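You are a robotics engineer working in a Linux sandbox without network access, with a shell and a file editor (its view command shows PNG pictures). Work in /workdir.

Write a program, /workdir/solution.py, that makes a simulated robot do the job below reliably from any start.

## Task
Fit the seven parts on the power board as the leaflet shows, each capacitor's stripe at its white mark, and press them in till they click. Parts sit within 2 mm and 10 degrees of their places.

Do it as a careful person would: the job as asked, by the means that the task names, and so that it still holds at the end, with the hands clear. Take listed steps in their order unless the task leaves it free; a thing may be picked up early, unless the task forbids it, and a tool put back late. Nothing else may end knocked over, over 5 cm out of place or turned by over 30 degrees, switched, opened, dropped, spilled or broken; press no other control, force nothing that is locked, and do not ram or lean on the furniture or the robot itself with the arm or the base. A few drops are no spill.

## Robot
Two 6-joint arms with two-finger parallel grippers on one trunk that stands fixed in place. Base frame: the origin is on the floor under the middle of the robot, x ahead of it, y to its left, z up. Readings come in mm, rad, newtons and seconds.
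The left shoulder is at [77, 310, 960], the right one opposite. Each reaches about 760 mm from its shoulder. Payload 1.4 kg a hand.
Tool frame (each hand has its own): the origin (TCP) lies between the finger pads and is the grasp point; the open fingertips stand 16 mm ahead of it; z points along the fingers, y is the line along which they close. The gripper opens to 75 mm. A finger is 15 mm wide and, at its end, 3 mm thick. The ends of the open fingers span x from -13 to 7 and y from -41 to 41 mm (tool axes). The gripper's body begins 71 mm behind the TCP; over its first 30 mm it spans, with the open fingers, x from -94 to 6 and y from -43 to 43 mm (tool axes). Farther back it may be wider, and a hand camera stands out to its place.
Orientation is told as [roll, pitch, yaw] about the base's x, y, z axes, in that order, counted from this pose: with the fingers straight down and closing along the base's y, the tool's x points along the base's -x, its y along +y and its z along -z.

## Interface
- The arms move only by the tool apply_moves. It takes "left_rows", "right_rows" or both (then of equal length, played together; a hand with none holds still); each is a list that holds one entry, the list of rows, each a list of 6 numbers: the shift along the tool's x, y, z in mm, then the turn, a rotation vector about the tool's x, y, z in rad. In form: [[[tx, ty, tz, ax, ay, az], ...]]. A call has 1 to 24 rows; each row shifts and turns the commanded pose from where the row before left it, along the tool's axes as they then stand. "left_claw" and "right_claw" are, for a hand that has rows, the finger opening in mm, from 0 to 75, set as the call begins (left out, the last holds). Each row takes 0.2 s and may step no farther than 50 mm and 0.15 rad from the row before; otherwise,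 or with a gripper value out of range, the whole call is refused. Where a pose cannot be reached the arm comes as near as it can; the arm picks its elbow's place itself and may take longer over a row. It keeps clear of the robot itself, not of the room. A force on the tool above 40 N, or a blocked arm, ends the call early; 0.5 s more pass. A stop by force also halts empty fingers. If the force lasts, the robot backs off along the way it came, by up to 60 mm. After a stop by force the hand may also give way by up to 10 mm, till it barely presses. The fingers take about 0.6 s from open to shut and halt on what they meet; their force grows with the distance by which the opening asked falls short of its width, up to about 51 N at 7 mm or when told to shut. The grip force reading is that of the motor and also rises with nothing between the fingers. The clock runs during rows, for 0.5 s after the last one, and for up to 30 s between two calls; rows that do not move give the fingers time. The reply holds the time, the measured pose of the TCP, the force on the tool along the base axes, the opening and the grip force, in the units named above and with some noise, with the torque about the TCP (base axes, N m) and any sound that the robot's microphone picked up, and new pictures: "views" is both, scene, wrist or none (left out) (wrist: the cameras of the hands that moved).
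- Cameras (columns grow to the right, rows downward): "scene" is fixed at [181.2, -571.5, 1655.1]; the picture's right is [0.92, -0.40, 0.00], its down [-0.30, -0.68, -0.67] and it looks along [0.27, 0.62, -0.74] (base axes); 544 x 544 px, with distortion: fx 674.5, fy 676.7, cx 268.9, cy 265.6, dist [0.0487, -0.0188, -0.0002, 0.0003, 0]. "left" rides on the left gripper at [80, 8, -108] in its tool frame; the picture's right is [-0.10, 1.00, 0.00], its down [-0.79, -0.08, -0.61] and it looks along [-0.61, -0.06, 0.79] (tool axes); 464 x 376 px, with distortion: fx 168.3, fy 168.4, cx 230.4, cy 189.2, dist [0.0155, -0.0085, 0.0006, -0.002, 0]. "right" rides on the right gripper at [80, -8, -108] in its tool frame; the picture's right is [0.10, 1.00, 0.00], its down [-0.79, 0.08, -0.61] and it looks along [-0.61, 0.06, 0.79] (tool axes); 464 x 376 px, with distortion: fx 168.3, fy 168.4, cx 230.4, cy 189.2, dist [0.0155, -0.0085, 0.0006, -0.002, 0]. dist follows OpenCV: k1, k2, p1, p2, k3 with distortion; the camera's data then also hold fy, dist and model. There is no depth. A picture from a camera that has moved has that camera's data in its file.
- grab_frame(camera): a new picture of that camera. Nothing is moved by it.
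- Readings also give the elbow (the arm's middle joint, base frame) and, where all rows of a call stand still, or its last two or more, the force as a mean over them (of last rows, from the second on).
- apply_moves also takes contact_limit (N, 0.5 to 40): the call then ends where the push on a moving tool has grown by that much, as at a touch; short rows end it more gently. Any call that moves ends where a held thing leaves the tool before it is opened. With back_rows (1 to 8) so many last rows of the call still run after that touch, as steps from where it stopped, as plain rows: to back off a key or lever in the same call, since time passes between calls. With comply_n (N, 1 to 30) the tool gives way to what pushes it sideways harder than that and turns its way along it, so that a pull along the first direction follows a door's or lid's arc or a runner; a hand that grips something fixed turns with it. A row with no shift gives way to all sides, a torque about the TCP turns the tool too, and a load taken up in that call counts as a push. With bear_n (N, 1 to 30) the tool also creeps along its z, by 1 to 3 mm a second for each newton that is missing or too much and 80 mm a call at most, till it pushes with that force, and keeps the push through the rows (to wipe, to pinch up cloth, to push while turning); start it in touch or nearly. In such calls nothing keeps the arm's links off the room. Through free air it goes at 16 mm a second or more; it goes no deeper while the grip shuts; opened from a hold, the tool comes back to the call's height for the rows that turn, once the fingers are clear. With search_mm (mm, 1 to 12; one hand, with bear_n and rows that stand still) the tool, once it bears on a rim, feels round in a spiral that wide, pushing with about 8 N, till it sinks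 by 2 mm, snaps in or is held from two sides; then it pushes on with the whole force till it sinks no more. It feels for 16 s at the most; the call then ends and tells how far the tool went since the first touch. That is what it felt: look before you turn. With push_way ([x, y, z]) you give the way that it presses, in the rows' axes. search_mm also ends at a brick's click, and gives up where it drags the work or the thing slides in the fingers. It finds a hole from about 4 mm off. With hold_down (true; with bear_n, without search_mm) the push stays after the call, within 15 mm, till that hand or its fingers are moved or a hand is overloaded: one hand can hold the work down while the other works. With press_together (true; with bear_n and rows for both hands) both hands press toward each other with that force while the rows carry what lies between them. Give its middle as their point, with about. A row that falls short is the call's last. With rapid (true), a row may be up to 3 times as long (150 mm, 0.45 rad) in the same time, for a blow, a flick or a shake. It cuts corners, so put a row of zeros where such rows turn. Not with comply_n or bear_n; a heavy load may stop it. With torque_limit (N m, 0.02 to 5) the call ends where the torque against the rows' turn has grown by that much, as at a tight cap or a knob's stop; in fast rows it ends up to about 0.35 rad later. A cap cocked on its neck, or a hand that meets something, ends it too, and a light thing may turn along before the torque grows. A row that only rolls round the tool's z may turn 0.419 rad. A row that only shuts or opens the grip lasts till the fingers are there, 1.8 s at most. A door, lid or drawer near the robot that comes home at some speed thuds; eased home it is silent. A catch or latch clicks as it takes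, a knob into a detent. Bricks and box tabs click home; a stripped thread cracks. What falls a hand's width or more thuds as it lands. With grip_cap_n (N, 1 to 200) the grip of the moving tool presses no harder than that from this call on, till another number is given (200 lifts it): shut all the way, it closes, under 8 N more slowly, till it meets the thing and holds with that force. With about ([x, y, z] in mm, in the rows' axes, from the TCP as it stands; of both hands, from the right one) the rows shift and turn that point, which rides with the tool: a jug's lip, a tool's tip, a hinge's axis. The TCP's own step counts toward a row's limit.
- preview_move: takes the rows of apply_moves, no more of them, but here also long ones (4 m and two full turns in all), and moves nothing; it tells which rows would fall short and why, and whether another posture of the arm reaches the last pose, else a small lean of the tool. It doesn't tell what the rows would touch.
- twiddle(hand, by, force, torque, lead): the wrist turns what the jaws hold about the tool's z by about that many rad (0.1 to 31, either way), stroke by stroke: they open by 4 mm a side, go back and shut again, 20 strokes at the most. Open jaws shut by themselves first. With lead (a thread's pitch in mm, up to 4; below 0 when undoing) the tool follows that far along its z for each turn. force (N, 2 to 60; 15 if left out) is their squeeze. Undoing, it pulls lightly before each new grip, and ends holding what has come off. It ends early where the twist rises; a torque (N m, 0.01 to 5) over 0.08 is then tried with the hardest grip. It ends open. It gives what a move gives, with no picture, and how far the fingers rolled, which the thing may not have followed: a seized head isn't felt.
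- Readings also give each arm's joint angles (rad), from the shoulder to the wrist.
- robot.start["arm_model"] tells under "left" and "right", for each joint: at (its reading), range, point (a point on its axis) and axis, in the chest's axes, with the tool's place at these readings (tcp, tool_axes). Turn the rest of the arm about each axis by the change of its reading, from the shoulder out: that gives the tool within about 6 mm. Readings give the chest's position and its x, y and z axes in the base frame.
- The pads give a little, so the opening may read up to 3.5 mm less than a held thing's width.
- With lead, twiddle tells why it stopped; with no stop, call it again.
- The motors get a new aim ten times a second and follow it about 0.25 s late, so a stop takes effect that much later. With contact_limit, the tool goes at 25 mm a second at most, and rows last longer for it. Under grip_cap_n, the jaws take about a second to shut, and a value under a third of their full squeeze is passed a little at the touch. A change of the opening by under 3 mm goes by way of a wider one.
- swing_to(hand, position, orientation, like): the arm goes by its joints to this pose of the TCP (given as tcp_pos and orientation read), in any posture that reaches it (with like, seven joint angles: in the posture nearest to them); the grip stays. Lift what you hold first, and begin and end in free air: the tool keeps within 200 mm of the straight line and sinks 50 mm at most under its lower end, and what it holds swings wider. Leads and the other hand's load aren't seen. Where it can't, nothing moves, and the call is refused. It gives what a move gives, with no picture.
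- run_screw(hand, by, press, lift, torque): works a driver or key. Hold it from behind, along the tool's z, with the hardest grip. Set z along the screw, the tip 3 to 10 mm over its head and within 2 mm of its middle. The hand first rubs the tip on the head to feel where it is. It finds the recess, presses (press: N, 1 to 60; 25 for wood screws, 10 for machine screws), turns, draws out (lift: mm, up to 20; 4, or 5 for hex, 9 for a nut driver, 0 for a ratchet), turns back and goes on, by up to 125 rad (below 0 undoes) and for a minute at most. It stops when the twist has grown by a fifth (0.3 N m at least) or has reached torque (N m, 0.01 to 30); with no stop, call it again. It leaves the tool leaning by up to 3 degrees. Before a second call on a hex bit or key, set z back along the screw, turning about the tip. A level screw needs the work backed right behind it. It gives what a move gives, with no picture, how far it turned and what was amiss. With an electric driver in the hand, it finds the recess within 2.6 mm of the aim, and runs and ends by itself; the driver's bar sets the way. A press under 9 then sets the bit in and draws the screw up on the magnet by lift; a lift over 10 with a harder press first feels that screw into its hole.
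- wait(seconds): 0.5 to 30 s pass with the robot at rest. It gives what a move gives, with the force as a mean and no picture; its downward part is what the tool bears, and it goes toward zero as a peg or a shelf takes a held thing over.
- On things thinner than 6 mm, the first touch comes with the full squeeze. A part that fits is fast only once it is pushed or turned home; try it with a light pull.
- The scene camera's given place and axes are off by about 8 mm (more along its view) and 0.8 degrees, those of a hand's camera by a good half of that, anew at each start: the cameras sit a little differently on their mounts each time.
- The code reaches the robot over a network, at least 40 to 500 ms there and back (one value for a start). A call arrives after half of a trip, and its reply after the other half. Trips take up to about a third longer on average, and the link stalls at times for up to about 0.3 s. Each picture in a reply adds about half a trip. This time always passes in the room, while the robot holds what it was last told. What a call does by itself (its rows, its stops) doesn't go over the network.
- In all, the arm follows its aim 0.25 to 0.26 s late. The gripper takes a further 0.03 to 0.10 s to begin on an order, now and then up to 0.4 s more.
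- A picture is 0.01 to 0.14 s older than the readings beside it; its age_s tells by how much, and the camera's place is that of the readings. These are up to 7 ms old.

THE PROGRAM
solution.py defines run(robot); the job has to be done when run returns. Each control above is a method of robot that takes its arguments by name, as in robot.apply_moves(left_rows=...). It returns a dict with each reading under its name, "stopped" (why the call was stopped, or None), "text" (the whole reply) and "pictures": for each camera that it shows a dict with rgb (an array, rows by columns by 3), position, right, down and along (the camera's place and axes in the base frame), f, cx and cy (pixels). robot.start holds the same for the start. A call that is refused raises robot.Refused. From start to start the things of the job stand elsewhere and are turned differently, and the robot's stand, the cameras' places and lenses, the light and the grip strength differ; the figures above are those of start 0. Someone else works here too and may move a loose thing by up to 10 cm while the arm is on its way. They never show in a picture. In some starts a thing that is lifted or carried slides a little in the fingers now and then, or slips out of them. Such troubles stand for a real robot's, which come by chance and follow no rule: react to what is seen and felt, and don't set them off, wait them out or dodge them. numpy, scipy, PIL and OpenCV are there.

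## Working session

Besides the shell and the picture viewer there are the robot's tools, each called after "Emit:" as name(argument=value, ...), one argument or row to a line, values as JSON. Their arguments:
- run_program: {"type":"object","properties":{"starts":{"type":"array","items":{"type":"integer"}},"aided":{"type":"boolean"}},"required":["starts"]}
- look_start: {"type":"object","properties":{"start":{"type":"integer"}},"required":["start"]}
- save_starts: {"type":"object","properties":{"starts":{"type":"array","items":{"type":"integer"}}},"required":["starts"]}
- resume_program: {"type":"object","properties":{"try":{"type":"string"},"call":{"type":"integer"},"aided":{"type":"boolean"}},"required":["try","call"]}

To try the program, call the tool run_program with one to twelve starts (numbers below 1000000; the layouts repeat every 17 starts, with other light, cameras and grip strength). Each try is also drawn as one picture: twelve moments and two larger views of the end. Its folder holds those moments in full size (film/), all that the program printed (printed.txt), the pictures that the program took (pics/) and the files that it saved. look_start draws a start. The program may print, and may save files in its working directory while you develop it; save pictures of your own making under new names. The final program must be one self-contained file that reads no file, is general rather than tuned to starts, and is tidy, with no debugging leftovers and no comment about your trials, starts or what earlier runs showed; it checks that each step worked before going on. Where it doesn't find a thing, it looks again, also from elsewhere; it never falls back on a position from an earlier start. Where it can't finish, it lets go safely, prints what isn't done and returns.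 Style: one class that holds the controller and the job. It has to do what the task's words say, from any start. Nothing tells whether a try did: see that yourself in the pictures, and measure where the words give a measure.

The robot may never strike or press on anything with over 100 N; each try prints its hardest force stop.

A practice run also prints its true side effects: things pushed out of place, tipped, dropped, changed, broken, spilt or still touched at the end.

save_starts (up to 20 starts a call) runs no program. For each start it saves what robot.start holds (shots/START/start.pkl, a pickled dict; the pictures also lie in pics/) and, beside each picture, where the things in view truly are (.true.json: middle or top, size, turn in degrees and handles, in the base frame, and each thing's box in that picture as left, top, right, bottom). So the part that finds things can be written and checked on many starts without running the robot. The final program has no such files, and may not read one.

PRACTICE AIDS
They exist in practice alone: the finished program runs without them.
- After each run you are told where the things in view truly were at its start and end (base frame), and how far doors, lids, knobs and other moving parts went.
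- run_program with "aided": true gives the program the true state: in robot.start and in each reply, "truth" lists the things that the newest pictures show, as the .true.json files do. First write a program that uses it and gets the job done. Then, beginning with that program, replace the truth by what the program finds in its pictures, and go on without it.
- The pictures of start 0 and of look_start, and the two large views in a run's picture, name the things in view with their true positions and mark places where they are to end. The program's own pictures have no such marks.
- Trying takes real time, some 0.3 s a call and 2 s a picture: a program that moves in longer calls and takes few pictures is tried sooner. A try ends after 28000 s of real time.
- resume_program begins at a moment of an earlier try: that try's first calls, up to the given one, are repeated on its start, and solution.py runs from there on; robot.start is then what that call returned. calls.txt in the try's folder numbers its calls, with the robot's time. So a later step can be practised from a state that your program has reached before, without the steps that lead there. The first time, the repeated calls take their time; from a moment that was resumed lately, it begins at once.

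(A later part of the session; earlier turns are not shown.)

```bash
cd /workdir; cat src/30_parts* src/35_grasp*
```

```text
# ---------------------------------------------------------------- the parts

# Each material's usual colour, and how much its brightness and its hue vary from face to face.
MATERIALS = dict(black=((0.16, 0.16, 0.18), 0.10, 0.02), blue=((0.16, 0.25, 0.55), 0.12, 0.08),
                 white=((0.75, 0.75, 0.75), 0.18, 0.03), metal=((0.46, 0.46, 0.49), 0.24, 0.06),
                 yellow=((0.68, 0.56, 0.10), 0.16, 0.12), red=((0.6, 0.15, 0.1), 0.12, 0.08),
                 copper=((0.42, 0.22, 0.08), 0.13, 0.07), green=((0.18, 0.36, 0.17), 0.12, 0.07),
                 pink=((0.68, 0.48, 0.55), 0.2, 0.08))
OPPONENT = np.array([[1 / 3, 1 / 3, 1 / 3], [0.5, 0, -0.5], [-0.25, 0.5, -0.25]], np.float32)
PIN_LENGTH = 5.0
FACES, STRIPE = 16, 14


def slab(material, x, y, z):
    low, high = np.array([x, y, z], float).T
    return Record(material=material, axis=None, middle=(low + high) / 2, half=(high - low) / 2)


def rod(material, axis, middle, radius, length, stripe=0.0):
    half = np.full(3, float(radius))
    half[axis] = length / 2
    return Record(material=material, axis=axis, middle=np.array(middle, float), half=half, stripe=stripe)


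def pinch(axis, faces, *patches, force=200):
    """Two faces across an axis, and the ranges along the other two axes where fingers find a hold on them."""
    spots = np.array([spot for patch in patches
                      for spot in itertools.product(*(np.arange(low + 0.5, high) for low, high in patch))])
    return Record(way=np.eye(3)[axis], width=faces[1] - faces[0], force=force,
                  spots=np.insert(spots, axis, np.mean(faces), 1))


def resting_ways(points, middle):
    """The directions in a part that can point up while it lies on a level face."""
    faces = ConvexHull(points - middle).equations
    feet = -faces[:, :3] * faces[:, 3:]
    steady = (feet @ faces[:, :3].T + faces[:, 3]).max(1) < 0.15
    ways = [UP]
    for face in sorted(faces[steady], key=lambda face: -face[3]):
        if all(angle_between(-face[:3], way) > 25 * DEG for way in ways):
            ways.append(-face[:3])
    return np.array(ways)


def flips(centre, *turns):
    """Turns of a part about a point in it, each given as degrees about its x, y and z."""
    return [pose(None, centre) @ pose(rot_x(x * DEG) @ rot_y(y * DEG) @ rot_z(z * DEG)) @ inv(pose(None, centre))
            for x, y, z in turns]


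def make_kind(name, solids, pins, bodies, pinches, twins, half_turn=False):
    """A part in its own frame: the origin is the middle of its seat and the axes are the board's.

    solids are what is seen of it, bodies the simpler shapes that bound it, pinches where it can be gripped,
    twins the turns after which it looks much the same."""
    solids = solids + [rod("metal", 2, (x, y, -2.2), 0.55, 4.4) for x, y in pins]
    tips = np.array([(x, y, -PIN_LENGTH) for x, y in pins])
    points = [tips]
    for body in bodies:
        surface = box_points(body.half, 5.5)
        if body.axis is not None:
            across = [k for k in range(3) if k != body.axis]
            surface[:, across] /= np.maximum(norm(surface[:, across], axis=1) / body.half[across[0]], 1)[:, None]
        points.append(surface + body.middle)
    points = np.vstack(points)
    low, high = points[len(tips):].min(0), points[len(tips):].max(0)
    middle = (low + high) / 2
    materials = ["white" if face >= STRIPE else solid.material for solid in solids for face in range(FACES)]
    shades = [MATERIALS[material] for material in materials]
    return Record(name=name, solids=solids, tips=tips, bodies=bodies, points=points, half_turn=half_turn,
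                  pinches=pinches, twins=twins,
                  middle=middle, half=(high - low) / 2, height=high[2], radius=norm(points - middle, axis=1).max(),
                  round=len(bodies) == 1 and bodies[0].axis is not None, rests=resting_ways(points, middle),
                  materials=np.array([list(MATERIALS).index(material) for material in materials]),
                  colours=np.array([colour for colour, _, _ in shades]) @ OPPONENT.T,
                  spreads=np.array([(light, hue, hue * 0.6) for _, light, hue in shades]))


def capacitor(name, material, radius, height, pitch):
    can = rod(material, 2, (0, 0, height / 2), radius, height, stripe=31.5 * DEG)
    return make_kind(name, [can, rod("metal", 2, (0, 0, height - 0.4), 0.7 * radius, 1.0)],
                     [(0, -pitch / 2), (0, pitch / 2)], [can], [pinch(0, (-radius, radius), ((-2, 2), (0, height)))],
                     flips(can.middle, (0, 180, 0), *((0, 0, spin) for spin in range(60, 360, 60))))


def barrel_jack():
    body, nose = slab("black", (-11, 7), (-6.4, 6.4), (0, 11)), rod("metal", 0, (9, 0, 5.9), 4.5, 4)
    solids = [body, nose, rod("black", 0, (10.6, 0, 5.9), 2.75, 1.0), slab("metal", (-8.5, -6.2), (-6.6, 6.6), (3.1, 11.2)),
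              slab("metal", (-0.5, 3.5), (-1, 1), (10, 11.1))]
    pins = [(-7.4, 0), (2.6, 0), (-2.4, -4.5)]
    return make_kind("barrel jack", solids, pins, [body, nose],
                     [pinch(0, (-11, 11), ((-3, 3), (2, 10))), pinch(1, (-6.5, 6.5), ((-11, 7), (0, 11))),
                      pinch(2, (-PIN_LENGTH, 11), *(((x - 1.5, x + 1.4), (y - 1.5, y + 1.4)) for x, y in pins), force=12)],
                     flips((0, 0, 5.7), (90, 0, 0), (180, 0, 0), (270, 0, 0), (0, 0, 180)))


def ring_choke():
    base = slab("black", (-11, 11), (-7, 7), (0, 3))
    solids = [base]
    for angle in np.arange(14) * 360 / 14:
        wound = abs(math.sin(angle * DEG)) > 0.3
        x, z = 7.1 * math.sin(angle * DEG), 13.6 + 7.1 * math.cos(angle * DEG)
        solids.append(rod("copper" if wound else "green", 1, (x, 0, z), 3.1, 8 if wound else 5.8))
    return make_kind("ring choke", solids, [(-7.5, 0), (7.5, 0)], [base, rod("copper", 1, (0, 0, 13.6), 10.4, 10)],
                     [pinch(0, (-10.7, 10.7), ((-5, 5), (11.3, 15.3)), ((-7, 7), (0, 3))),
                      pinch(1, (-5, 5), ((-7, 7), (6, 21)))], flips((0, 0, 12), (0, 180, 0)), half_turn=True)


def transformer():
    base, core = slab("black", (-13, 13), (-13, 13), (0, 3.9)), slab("black", (-14.9, 14.9), (-5.9, 5.9), (3.9, 25.1))
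    winding = slab("yellow", (-9.6, 9.6), (-11.2, 11.2), (5.5, 21.2))
    solids = [base, core, winding, slab("yellow", (-15.1, 15.1), (-4.3, 4.3), (5.8, 25.3)),
              rod("red", 2, (0, -8.2, 21.3), 2.3, 0.8)]
    return make_kind("transformer", solids, [(-4, 10), (4, 10), (-9, -10), (9, -10)], [base, core, winding],
                     [pinch(0, (-15, 15), ((-6, 6), (4, 25))), pinch(1, (-11.5, 11.5), ((-9, 9), (6, 21)))],
                     flips((0, 0, 12), (0, 0, 180)))


def heat_sink():
    chip = slab("black", (-5.1, 5.1), (-7.3, -2.6), (0, 13.5))
    solids = [slab("metal", (-12, 12), (-2.6, 0.5), (0, 27.3)), chip, slab("metal", (-5.1, 5.1), (-3.6, -2.6), (13.5, 20.4)),
              rod("black", 1, (0, -4.7, 17.1), 2.55, 2)]
    solids += [slab("metal", (x - 0.7, x + 0.7), (0.5, 7.4), (0, 27.3)) for x in np.linspace(-11.3, 11.3, 6)]
    return make_kind("heat sink", solids, [(-9, -1.2), (9, -1.2), (0, -5.7)],
                     [slab("metal", (-12, 12), (-2.6, 7.4), (0, 27.3)), chip],
                     [pinch(0, (-12, 12), ((-2.7, 7.3), (0, 27))), pinch(1, (-7.5, 7.5), ((-5, 5), (0, 13)))],
                     flips((0, 2.4, 13.5), (180, 0, 0), (0, 180, 0), (0, 0, 180)))


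JACK, CHOKE, TRANSFORMER, HEAT_SINK = barrel_jack(), ring_choke(), transformer(), heat_sink()
SMALL_CAP = capacitor("small capacitor", "blue", 6.5, 21.2, 5)
LARGE_CAP = capacitor("large capacitor", "black", 11, 31.5, 10)
# The leaflet's steps: what goes where on the board.
LEAFLET = [(JACK, (52.4, -28)), (CHOKE, (-43, -26)), (SMALL_CAP, (44, 29)), (SMALL_CAP, (44, 2)),
           (TRANSFORMER, (0, 20)), (HEAT_SINK, (3, -26.3)), (LARGE_CAP, (-44, 20))]


def part_distance(kind, points):
    """Distance of points, given in the part's frame, from its body."""
    nearest = np.inf
    for body in kind.bodies:
        local, half = points - body.middle, body.half
        if body.axis is not None:
            across = [k for k in range(3) if k != body.axis]
            local = np.stack([norm(local[..., across], axis=-1), local[..., body.axis]], -1)
            half = half[[across[0], body.axis]]
        nearest = np.minimum(nearest, box_distance(local, half))
    return nearest


def grown(kind, margin):
    """A part's bodies with a margin all round."""
    return [Record(axis=body.axis, middle=body.middle, half=body.half + margin, stripe=0) for body in kind.bodies]


def fixture(frame, half):
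    return Record(pose=frame, back=inv(frame), half=np.array(half, float))


# ---------------------------------------------------------------- grasps

GRASP = np.dtype([("tool", float, (4, 4)), ("width", float), ("area", float), ("centre", float, 3)])
APPROACH_ROOM, RELEASE_ROOM = 14.0, 8.0
BODY_MARGIN, HANDS_MARGIN = 7.0, 18.0
STAND_OFF, HOVER = 34.0, 45.0
PASSING, LAYING_DOWN, PAIRS = 1.5, 11.5, 24000
SETBACKS = 8
SIDES = np.array([unit(way) for way in itertools.product((-2, -1, 0, 1, 2), repeat=3) if 2 in np.abs(way)])


def grasps_of(kind):
    """The ways to grip a part: the tool's pose in its frame, the opening, the area held and that area's centre."""
    found = []
    for hold, side, angle in itertools.product(kind.pinches, (1, -1), range(0, 360, 15)):
        across, along = side * hold.way, turn(hold.way * angle * DEG) @ np.roll(hold.way, 1)
        axes, middle = np.c_[np.cross(across, along), across, along], hold.spots.mean(0)
        spots, points = (hold.spots - middle) @ axes, (kind.points - middle) @ axes
        wider = points[abs(points[:, 1]) > hold.width / 2 + 0.7]
        x, z = (grid.reshape(-1, 1) for grid in np.meshgrid(np.arange(-15.5, 18, 1.5), np.arange(-27, 0.1, 1.5)))
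        held = pad_share(spots[:, 0] - x, spots[:, 2] - z)
        free = (off_pad(wider[:, 0] - x, wider[:, 2] - z) > 1.5).all(1)
        for k in np.flatnonzero(free & (held.sum(1) > max(14, kind.radius - 2))):
            found.append((pose(axes, middle + axes @ (x[k, 0], 0, z[k, 0])), hold.width, held[k].sum(),
                          held[k] @ hold.spots / held[k].sum()))
    return np.array(found, GRASP)


def spun(grasps, angles):
    """The grasps, turned about the part's own axis by each of the angles."""
    result = np.tile(grasps, (len(angles), 1))
    for row, angle in zip(result, angles):
        row["tool"], row["centre"] = pose(rot_z(angle)) @ row["tool"], row["centre"] @ rot_z(angle).T
    return result.ravel()


def pinch_of(kind, grip):
    return max(kind.pinches, key=lambda hold: abs(hold.way @ grip[1, :3]))


def grasp_of(kind, grip):
    """The grasp that a part's pose in the hand amounts to."""
    hold = pinch_of(kind, grip)
    x, _, z = carry(grip, hold.spots).T
    held = pad_share(x, z) + 1e-6
    return np.array((inv(grip), hold.width, held.sum(), held @ hold.spots / held.sum()), GRASP)


def centred(kind, grip):
    """A part's pose in the hand, once the fingers have brought it to their middle and squared it up."""
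    way, centre = pinch_of(kind, grip).way, grasp_of(kind, grip)["centre"]
    if kind.round:
        way, centre = grip[1, :3] * (1, 1, 0), centre * UP
    way, centre = grip[:3, :3] @ way, carry(grip, centre)
    return pose(turn_between(way, (0, np.sign(way[1]), 0)), centre * (1, 0, 1)) @ pose(None, -centre) @ grip


def followed(kind, tool, old, new):
    """A tool's pose, moved along with a part from old to new; a round part's spin doesn't count."""
    if kind.round:
        new = pose(turn_between(old[:3, 2], new[:3, 2]) @ old[:3, :3], new[:3, 3])
    return new @ inv(old) @ tool


def passing_costs(hand, give, takes, eye):
    """Rates the other hand's grasps on a part that hand holds by the grasp give; inf where the hands would meet.

    eye is the place of the other hand's camera on its tool: it should see the part, and not against the hand."""
    costs, width = np.full(len(takes), np.inf), round(float(give["width"]))
    for opening in np.unique(takes["width"]):
        some, opening = np.flatnonzero(takes["width"] == opening), round(opening)
        across = inv(give["tool"]) @ takes["tool"][some]
        giving, taking = (hand, width, RELEASE_ROOM / 2), (OTHER[hand], opening, APPROACH_ROOM / 2 - 2)
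        tips = finger_points(*taking[1:]).reshape(4, 4, -1, 3)[::3, ::2, -5:].reshape(-1, 3)
        clear = finger_distance(carry(across, tips), *giving[1:]).min(1) > 2
        some, across, gaps = some[clear], across[clear], []
        for frames, one, two in ((across, taking, giving), (inv(across), giving, taking)):
            fingers, body = carry(frames, finger_points(*one[1:])), carry(frames, body_points(*one[:2]))
            gaps += [finger_distance(fingers, *two[1:]),
                     body_distance(np.hstack([fingers[:, ::5], body]), *two[:2]) - HANDS_MARGIN]
        gaps = np.hstack(gaps).min(1)
        centre = carry(inv(give["tool"]), takes["centre"][some])
        ray = centre - carry(across, eye[None])[:, 0]
        sight = centre[:, None] + ray[:, None] * np.r_[-0.7:-0.05:0.05, 0.15:1:0.1][:, None]
        blocked = np.clip(1 - hand_distance(sight, hand, width) / 8, 0, 1)
        costs[some] = (np.where(gaps > 2, 9 / np.maximum(gaps, 1), np.inf)
                       + 2 * blocked[:, :13].max(1) + 0.7 * blocked[:, 13:].max(1))
    return costs
```

```bash
cd /workdir; cat src/70_hold* 
```

```text
    # ------------------------------------------------------------ a part in the hand

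    def hand_shot(self, hand, view, step=0.5):
        """A shot of the part that a hand holds, in that hand's tool frame."""
        held, other = self.held[hand], inv(view.other) @ self.eye(view.hand)
        kind = held.part.kind
        shot = make_shot(view, self.eye(hand) if view.hand == hand else other, carry(held.grip, kind.middle),
                         kind.radius + 9, step)
        shot.cover = np.minimum(self.own_hand(view, shot.rays, 0.8, shot.turned),
                                finger_depth(shot.rays, other @ shot.turned, view.other_opening, 1.5))
        shot.slip = 0.1 if view.hand == hand else 2.5
        return shot

    def line_up(self, view):
        """Corrects where a view has the other hand, by the part that this holds."""
        held = self.held[OTHER[view.hand]]
        for reach in (6, 1.5):
            move = lined_up(held.part.kind, held.grip, self.hand_shot(OTHER[view.hand], view, 0.9), reach)
            view.other = view.other @ pose(None, move)

    def check_grip(self, hand, view):
        """Follows small shifts of a part in the fingers; after a larger one it has to be inspected anew."""
        held = self.held[hand]
        kind = held.part.kind
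        fit = refine(kind, held.grip, [self.hand_shot(hand, view)], holding_prior(kind, held.anchor, 0.8, 0.015, 0.1),
                     (1, 0.5, 0, 0))
        off = apart(kind, fit.pose, held.anchor)
        self.log("grip", hand, kind.name, deg6(off), "miss", fit.miss, fit.area, fit.cost, self.versus(kind, self.tool(hand) @ fit.pose))  #DBG
        self.keep("grip", hand, [view], held.anchor, fit.pose, kind.name)  #DBG
        held.grip = fit.pose
        if norm(off[:3]) > 2.5 or abs(off[4]) > 3 * DEG:
            held.doubt = 1.0
            raise Mishap(f"the {kind.name} has shifted in the fingers")

    def show(self, hand, side):
        """Turns a side of the held part, given in the tool's frame, to the other hand's camera. Gives both views."""
        held, other = self.held[hand], OTHER[hand]
        tools, costs = self.aloft_poses(hand)
        costs = (costs - 4 * tools[:, :3, :3] @ side @ unit((-0.3, -0.8 * SIDE[hand], 0.55))
                 + 0.4 * abs(self.rough_joints(hand, tools) - self.joints[hand]).max(1))
        for q in (self.joints_for(hand, tools[k]) for k in np.argsort(costs)[:30]):
            if q is not None and self.room_gap(self.stance(hand, q)) > 20:
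                self.travel(hand, q, views="wrist")
                break
        own, tool = self.look(hand), self.tool(hand)
        centre, facing = carry(tool @ held.grip, held.part.kind.middle), tool[:3, :3] @ side

        def cost(eye):
            way, radius = unit(eye - centre), held.part.kind.radius
            behind = centre - way * np.arange(radius + 12, 300, 8)[:, None]
            near_hand = hand_distance(carry(inv(tool), behind), hand, held.width) - radius
            near_fixture = min(box_distance(carry(box.back, behind), box.half).min() for box in self.fixtures.values())
            return (norm(eye - centre) / 70 - 4 * way @ facing + 1.5 * ramp(-near_hand.min(), -5, radius)
                    + 0.5 * ramp(-near_fixture, -40, 0))

        q = self.viewpoint(other, centre, cost, (95, 115, 145), (10, 25, 40, 55), held.part.kind.radius + 2)
        if q is None:
            self.shunned[hand].append(self.joints[hand])
            raise Mishap(f"the {other} hand's camera gets no view of the {held.part.kind.name}")
        self.travel(other, q, views="wrist")
        view = self.look(other)
        self.park(other)
        self.line_up(view)
        return [own, view]

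    def inspect(self, hand):
        """Shows the held part to the other hand's camera till it is sure how the part sits in the fingers."""
        held = self.held[hand]
        part, kind, seen = held.part, held.part.kind, [unit(self.eye(hand)[:3, 3])]
        for _ in range(4):
            ratings = ((SIDES @ np.transpose(seen)).max(1) + 0.6 * SIDES[:, 1] ** 2 + 4 * ramp(-SIDES[:, 2], 0.2, 0.8)
                       + 2 * kind.round * SIDES @ held.grip[:3, 1])
            views = self.show(hand, SIDES[ratings.argmin()])
            seen.append(unit((inv(views[1].other) @ self.eye(OTHER[hand]))[:3, 3] - carry(held.grip, kind.middle)))
            shots, fits = [self.hand_shot(hand, view) for view in views], []
            ways = part.ways + [Record(turn=twin, cost=SURE) for twin in kind.twins]
            for way, lean in itertools.product(ways, (0, -0.25, 0.25) if held.doubt >= 1 else [0]):
                anchor = held.grip @ way.turn
                hold = pinch_of(kind, anchor)
                if (way is ways[0] or not lean) and hold.width == held.width:
                    anchor = centred(kind, anchor)
                    prior = holding_prior(kind, anchor, 0.8 + 2 * held.doubt, 0.02 + 0.2 * held.doubt, 0.4)
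                    fits.append(refine(kind, nudged(kind, anchor, lean * np.eye(6)[4]), shots, prior, (2, 1, 0.5, 0, 0)))
                    fits[-1].cost += way.cost
            best = weigh(part, fits)
            self.log("inspect", kind.name, deg6(apart(kind, best.pose, held.grip)), "sd", deg6(np.sqrt(np.diag(best.spread))), "miss", best.miss, best.area, [int(fit.cost) for fit in fits], [int(way.cost) for way in part.ways], best.slips[1], self.versus(kind, self.tool(hand) @ best.pose))  #DBG
            self.keep("inspect", hand, views, held.grip, best.pose, kind.name)  #DBG
            held.grip = held.anchor = best.pose
            stripe_seen = not kind.round or best.pose[:3, 2] @ best.spread[3:, 3:] @ best.pose[:3, 2] < (3 * DEG) ** 2
            if stripe_seen and len(part.ways) == 1:
                break
        if not stripe_seen:
            raise Mishap(f"the {kind.name}'s stripe isn't to be seen")
        held.doubt = 0.0

    # ------------------------------------------------------------ taking and giving

    def confirm(self, part, views):
        """Checks in new views that a part still lies in its place. Gives its pose as they tell it."""
        kind, before = part.kind, part.pose
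        centre = carry(before, kind.middle)
        older = [view for view, _, _ in self.views_of(centre, part.views, 2)]
        shots = [self.table_shot(view, centre, kind.radius + 9, 0.65, part) for view in views[::-1] + older]
        for number, shot in enumerate(shots):
            shot.slip = 0.3 if number < len(views) else 2.0
        fits = [refine(kind, before @ way.turn, shots, lying_prior(kind, 0.02, 1.0), (2, 1, 0.5, 0, 0))
                for way in (part.ways if len(views) == 1 else part.ways[:1])]
        for fit, way in zip(fits, part.ways):
            fit.alone = compare(kind, pose(None, fit.slips[0]) @ fit.pose, shots[0], slopes=False)
            fit.cost = way.cost + EVIDENCE * fit.alone.cost
        best = weigh(part, fits) if len(views) == 1 else fits[0]
        self.log("confirm", kind.name, deg6(apart(kind, best.pose, before)), "miss", best.miss, best.alone.miss, best.alone.area, best.alone.cost, [int(way.cost) for way in part.ways], self.versus(kind, best.pose))  #DBG
        self.keep("confirm", views[0].hand, views[-1:], before, best.pose, kind.name)  #DBG
        if best.alone.area > 80 and best.alone.cost > -0.5 * best.alone.area:
            raise Moved(f"the {kind.name} isn't where it was")
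        part.pose = best.pose
        if norm(turn_of(followed(kind, np.eye(4), before, best.pose))) > 25 * DEG:
            raise Mishap(f"the {kind.name} lies otherwise than it seemed")
        return best.pose

    def offered(self, hand, views):
        """The pose of the part that the other hand holds out, as this hand's new views tell it."""
        held = self.held[OTHER[hand]]
        kind = held.part.kind
        if len(views) == 1:
            self.line_up(views[0])
        else:
            views[-1].other = inv(self.tool(hand)) @ self.camera(views[0]) @ inv(self.eye(hand)) @ views[0].other
        shots = [self.hand_shot(OTHER[hand], view) for view in views]
        for shot in shots:
            shot.slip = 0.3
        trust = trusting(2.2, 2.2, 2.2, 0.015, 0.015, 0.015)
        fit = refine(kind, held.grip, shots, lambda frame: (apart(kind, frame, held.grip), trust), (1.5, 1, 0.5, 0, 0))
        self.log("offered", kind.name, deg6(apart(kind, fit.pose, held.grip)), "lined", twist_of(inv(self.tool(OTHER[hand])) @ self.tool(hand) @ views[-1].other)[:3], "sd", np.sqrt(np.diag(fit.spread))[:3], "miss", fit.miss, fit.area, fit.cost)  #DBG
        self.keep("offered", OTHER[hand], views[-1:], held.grip, fit.pose, kind.name)  #DBG
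        return self.tool(hand) @ views[-1].other @ fit.pose

    def close_on(self, hand, hold):
        """Shuts the fingers, gently at first. Tells whether they have the part by this pinch."""
        self.set_claw(hand, 0, 5, grip_cap_n=6)
        self.log("closing", hand, self.opening(hand), hold.width)  #DBG
        self.set_claw(hand, 0, 2, grip_cap_n=hold.force)
        self.log("closed", hand, self.opening(hand), hold.width, self.reply[hand + "_gripper_force"], self.force(hand))  #DBG
        return abs(self.opening(hand) + 1.0 - hold.width) < 2.0

    def take(self, part, hand, grasp, frame, locate):
        """Grips a part that is expected at frame; locate tells its pose from new views."""
        kind, target, lead, views = part.kind, frame @ grasp["tool"], 0.0, []
        hold = pinch_of(kind, inv(grasp["tool"]))
        self.claw[hand] = hold.width + APPROACH_ROOM
        self.travel(hand, self.joints_near(hand, target @ shift(z=-STAND_OFF)), views="wrist")
        try:
            for short in (13, 0):
                views.append(self.look(hand))
                seen = locate(views)
                target, frame = followed(kind, target, frame, seen), seen
                lead = self.approach(hand, target @ shift(z=-short), -16 * target[:3, 2], lead, 2 if short else 3)
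            if not self.close_on(hand, hold):
                self.shunned[hand].append(self.joints[hand])
                self.set_claw(hand, hold.width + APPROACH_ROOM)
                raise Mishap(f"the {hand} hand's fingers missed the {kind.name}")
        except Mishap:
            self.straight(hand, target @ shift(z=-STAND_OFF))
            raise
        grip = centred(kind, inv(self.tool(hand)) @ frame)
        self.held[hand] = Record(part=part, width=hold.width, grip=grip, anchor=grip, upward=frame[2, :3], doubt=0.0)

    def pick(self, part):
        options = {hand: self.pick_options(part, hand, part.pose) for hand in SIDE}
        plan = self.plan(part, options, True)
        if plan is None:
            self.forget_side(self.hand_for(part.pose[:3, 3]))
            raise Mishap(f"no hand gets at the {part.kind.name}")
        hand, kind = plan.hand, part.kind
        self.log("PICK", kind.name, hand, plan.cost, "seat" if plan.seat is not None else "pass" if plan.take is not None else "lay", options[hand][0][plan.number]["width"], options[hand][0][plan.number]["area"], (part.pose @ options[hand][0][plan.number]["tool"])[:3, 2])  #DBG
        try:
            self.take(part, hand, options[hand][0][plan.number], part.pose, functools.partial(self.confirm, part))
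        except Moved:
            self.forget_side(self.hand_for(part.pose[:3, 3]))
            raise
        upright, part.pose = part.pose[2, 2] > 0.99, None
        self.held[hand].doubt = 0.3 if not upright else 0.05 * (kind.round or len(part.ways) > 1)
        if ALWAYS: self.held[hand].doubt += 0.01  #DBG
        self.lift(hand, step=6.0)

    def hand_over(self, hand, plan):
        held, other = self.held[hand], OTHER[hand]
        self.travel(hand, plan.joints, views="wrist")
        self.check_grip(hand, self.look(hand))
        try:
            self.take(held.part, other, plan.take, self.tool(hand) @ held.grip, functools.partial(self.offered, other))
        except Mishap:
            self.shunned[hand].append(plan.joints)
            held.doubt = 0.3
            raise
        self.held[hand], self.held[other].doubt = None, 0.1
        self.set_claw(hand, held.width + RELEASE_ROOM)
        self.withdraw(hand)

    def lay_down(self, hand, frame):
        held = self.held[hand]
        target = frame @ inv(held.grip)
        self.travel(hand, self.joints_near(hand, shift(z=HOVER) @ target))
        self.approach(hand, target, 16 * UP, self.approach(hand, shift(z=10) @ target, 16 * UP, tries=2), 1)
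        self.held[hand], held.part.last_seen = None, carry(frame, held.part.kind.middle)
        held.part.laid_down += 1
        self.set_claw(hand, held.width + RELEASE_ROOM)
        self.lift(hand)
```

```bash
cd /workdir; cat src/75_insert* src/80_job*
```

```text
    # ------------------------------------------------------------ setting a part into the board

    def parts_mask(self, hand, view):
        """The pixels of a hand's view in which its fingers, its part and the seated parts hide the board."""
        rays, camera, held = view.lens.rays[::2, ::2], self.camera(view), self.held[hand]
        hidden = self.own_hand(view, rays) < np.inf
        frames = [(part.kind, part.pose) for part in self.parts if part.seated]
        for kind, frame in frames + [(held.part.kind, self.tool(hand) @ held.grip)]:
            hidden |= cast(grown(kind, 2.0), rays, inv(frame) @ camera)[1] >= 0
        return cv2.resize(hidden.astype(np.uint8), view.lens.size, interpolation=cv2.INTER_NEAREST) > 0

    def aim_at(self, hand, seat):
        """Holds the part just over its seat and looks. Gives the seat's pose as this hand's camera has it."""
        self.straight(hand, shift(z=17) @ self.board @ seat @ inv(self.held[hand].grip), views="wrist")
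        view = self.look(hand)
        seen = self.sight_board(view, hidden=self.parts_mask(hand, view))
        self.check_grip(hand, view)
        return (self.camera(view) @ inv(view.on_board) if seen else self.board) @ seat

    def feel_in(self, hand, seat, lead):
        """Lowers the pins onto the board, rubs them round in a spiral so that they drop into their holes, and presses.

        lead is what the joints are to be led by; gives a better one."""
        rows, phase = [(0, 0, z, 0, (0, 0, 0)) for z in (12, 10.5, 9, 8, 8, 5.5, 3)], self.chance.uniform(0, 2 * math.pi)
        for k in range(14):
            x, y, _ = rot_z(phase + k * 60 * DEG)[:, 0] * math.sin((k + 1) * 12 * DEG) ** 0.7
            rows.append((2.5 * x, 2.5 * y, 3, 4 * DEG * math.sin(1.37 * k + 0.7), (0.45 * x, 0.45 * y, -1.5)))
        rows += [(0, 0, 0, 0, (0, 0, -push)) for push in (3.5, 5)]
        play = self.unknowns[hand][12:18]
        aims, commands, side = [self.joints[hand] + play * self.slack[hand]], [], np.zeros(6)
        for x, y, z, yaw, force in rows:
            tool = seat @ pose(rot_z(yaw), (x, y, z)) @ inv(self.held[hand].grip)
            aims.append(self.joints_near(hand, tool) + play * self.slack[hand])
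            side = np.clip(side + (aims[-1] - aims[-2]) / 0.001, -1, 1)
            commands.append(self.pushing(hand, aims[-1], seat[:3, 3], seat[:3, :3] @ force) + (DEAD_BAND - play) * side)
        self.drive({hand: [q + lead for q in commands[:5]]}, 0)
        self.log("  above", deg6(twist_of(inv(seat) @ self.tool(hand) @ self.held[hand].grip)), np.rint((aims[5] - self.joints[hand] - play * self.slack[hand]) * 1e3), np.rint(lead * 1e3))  #DBG
        lead = np.clip(lead + 0.7 * (aims[5] - self.joints[hand] - play * self.slack[hand]), -0.015, 0.015)
        self.drive({hand: [q + lead for q in commands[5:]]}, 0)
        self.log("  pressed", deg6(twist_of(inv(seat) @ self.tool(hand) @ self.held[hand].grip)), self.force(hand), self.heard)  #DBG
        return lead

    def press(self, hand, point, forces):
        """Presses down at a point with these forces in turn, from where the arm stands."""
        q = self.joints[hand]
        self.drive({hand: [self.pushing(hand, q, point, -force * UP) for force in forces]}, 0)

    def clicked(self):
        """Tells whether the last thing heard is a part snapping in."""
        return bool(self.heard) and self.heard[-1] != "pop"

    def insert(self, hand, seat):
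        held = self.held[hand]
        part, lead = held.part, np.zeros(6)
        self.travel(hand, self.joints_near(hand, shift(z=HOVER) @ self.board @ seat @ inv(held.grip)))
        self.heard = []
        try:
            for count in range(12):
                if count % 3 == 0:
                    frame = self.aim_at(hand, seat)
                spread = min(0.3 * count, 1.8)
                ray = (self.tool(hand) @ self.eye(hand))[:3, 3] - frame[:3, 3]
                aside = spread * (self.chance.normal() * unit(ray * (1, 1, 0)) + 0.5 * self.chance.normal(size=3) * (1, 1, 0))
                self.log("CYCLE", part.kind.name, count, aside)  #DBG
                lead = self.feel_in(hand, pose(None, aside) @ frame @ pose(rot_z(spread * 2 * DEG * self.chance.normal())), lead)
                if not self.clicked() and (self.tool(hand) @ held.grip)[2, 3] < frame[2, 3] + 0.3:
                    self.press(hand, frame[:3, 3], (8, 11, 14))
                if self.clicked():
                    self.press(hand, frame[:3, 3], (4, 2.5))
                    if self.clicked():
                        return self.let_go(hand, seat)
            held.doubt, part.ways = 1.0, [Record(turn=turned, cost=0.0) for turned in [np.eye(4)] + part.kind.twins]
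            self.shunned[hand].append(self.joints[hand])
            raise Mishap(f"the {part.kind.name} doesn't go into its holes")
        except Mishap:
            self.lift(hand)
            raise

    def let_go(self, hand, seat):
        """Opens the fingers as far as there is room, and leaves the seated part."""
        held, tool = self.held[hand], self.tool(hand)[None]
        part, self.held[hand] = held.part, None
        gaps = {room: self.hand_gaps(hand, shift(z=4) @ tool, round(held.width + room))[0] for room in (RELEASE_ROOM, 12, 18)}
        part.pose, part.seated = self.board @ seat, True
        self.set_claw(hand, held.width + max(room for room, gap in gaps.items() if gap > min(gaps[RELEASE_ROOM] - 0.5, 4)))
        self.log("released", self.opening(hand), self.heard)  #DBG
        try:
            self.lift(hand)
        finally:
            part.fast = self.clicked()

    def press_home(self, part):
        """Presses on a seated part's top with the shut fingers."""
        top = np.r_[part.kind.tips.mean(0)[:2] * 0.5, part.kind.height]
        pokes = np.array([(tool_pose(top, yaw * DEG, pitch * DEG) @ shift(z=-TIP_Z), 0, 100, top)
                          for yaw in range(0, 360, 20) for pitch in (0, 15, 30)], GRASP)
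        costs = {hand: self.grasp_costs(hand, part.pose, pokes, 0, HOVER * UP, part) for hand in SIDE}
        hand = min(SIDE, key=lambda hand: costs[hand].min())
        if costs[hand].min() == np.inf:
            raise Mishap(f"no hand gets at the {part.kind.name}'s top")
        target = part.pose @ pokes["tool"][costs[hand].argmin()]
        self.claw[hand] = 0.0
        self.travel(hand, self.joints_near(hand, shift(z=30) @ target))
        lead = self.approach(hand, shift(z=9) @ target, 16 * UP)
        self.heard = []
        way = self.against_friction(hand, [self.joints_near(hand, shift(z=z) @ target) for z in (6, 3, 0)], lead)
        self.drive({hand: way + [self.pushing(hand, way[-1], target[:3, 3], -force * UP) for force in (3, 6, 9)]})
        self.lift(hand)
        part.fast = self.clicked()
        if not part.fast:
            self.shunned[hand].append(way[-1])
            raise Mishap(f"the {part.kind.name} doesn't click")

    # ------------------------------------------------------------ the job

    def prepare_job(self):
        self.chance = np.random.default_rng(0)
        self.grasps = {kind.name: grasps_of(kind) for kind in (JACK, CHOKE, SMALL_CAP, TRANSFORMER, HEAT_SINK, LARGE_CAP)}
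        self.held = {hand: None for hand in SIDE}
        self.shunned = {hand: [] for hand in SIDE}
        self.parts = [Record(kind=kind, place=place, pose=None, last_seen=None, laid_down=0, seated=False, fast=False)
                      for kind, place in LEAFLET]
        self.white = {hand: np.full(3, 255.0) for hand in SIDE}
        self.fixtures = dict(SURROUNDINGS)
        self.open_table = np.zeros((len(MAP_Y), len(MAP_X)), bool)
        self.rest_joints = {hand: inverse(hand, tool_pose((265, 400 * side, 960), 0, 15 * DEG)) for hand, side in SIDE.items()}
        self.aloft = np.tile(np.eye(4), (12000, 1, 1))
        self.aloft[:, :3, :3] = Rotation.from_quat(self.chance.normal(size=(12000, 4))).as_matrix()
        self.aloft[:, :3, 3] = self.chance.uniform((300, -120, 855), (420, 120, 960), (12000, 3))

    def advance(self, part):
        """Takes a part one step on its way into the board."""
        hand = self.holder(part)
        if part.seated:
            self.press_home(part)
        elif hand is None and part.pose is None:
            self.find_again(part)
        elif hand is None:
            self.pick(part)
        elif self.held[hand].doubt:
            self.inspect(hand)
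        else:
            plan = self.plan(part, {hand: (grasp_of(part.kind, self.held[hand].grip)[None], np.zeros(1))}, True)
            self.log("PLAN", part.kind.name, hand, plan.cost, "seat" if plan.seat is not None else ("pass", plan.take["width"], plan.take["area"], self.passing_costs(hand, grasp_of(part.kind, self.held[hand].grip), plan.take[None])) if plan.take is not None else "lay", grasp_of(part.kind, self.held[hand].grip)["area"])  #DBG
            if plan.seat is not None:
                self.insert(hand, plan.seat)
            elif plan.take is not None:
                self.hand_over(hand, plan)
            else:
                self.lay_down(hand, self.best_laying(hand))

    def attempt(self, step, *arguments):
        """Tells whether a step worked, and prints why if it didn't."""
        try:
            step(*arguments)
        except (Mishap, self.robot.Refused) as mishap:
            print(f"Setback: {mishap}.")
            self.log("!!!", mishap)  #DBG
            return False
        return True

    def fit(self, part):
        self.shunned, setbacks = {hand: [] for hand in SIDE}, 0
        self.log("=====", part.kind.name, time.process_time())  #DBG
        for _ in range(40):
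            setbacks += not self.attempt(self.advance, part)
            if part.fast or setbacks > SETBACKS:
                break
            if self.reply["clock"] > LIMIT: break  #DBG
        for hand in SIDE:
            if self.held[hand]:
                self.attempt(self.put_away, hand)

    def put_away(self, hand):
        frames, costs = self.laying_options(hand, on_pins=True)
        if costs.min() == np.inf:
            raise Mishap(f"the {hand} hand can't lay its part down")
        self.lay_down(hand, frames[costs.argmin()])

    def run(self):
        if any(self.attempt(self.survey) for _ in range(2)):
            self.attempt(self.find_parts, list(SIDE))
            for part in self.parts:
                if self.reply["clock"] > LIMIT: break  #DBG
                if not any(self.held.values()):
                    self.fit(part)
            for hand in list(SIDE) * 2:
                self.attempt(self.park, hand)
        undone = [part.kind.name for part in self.parts if not part.fast]
        print("Not fitted: " + ", ".join(undone) + "." if undone else "All seven parts have clicked in.")


def run(robot):
    BoardFitter(robot).run()
```

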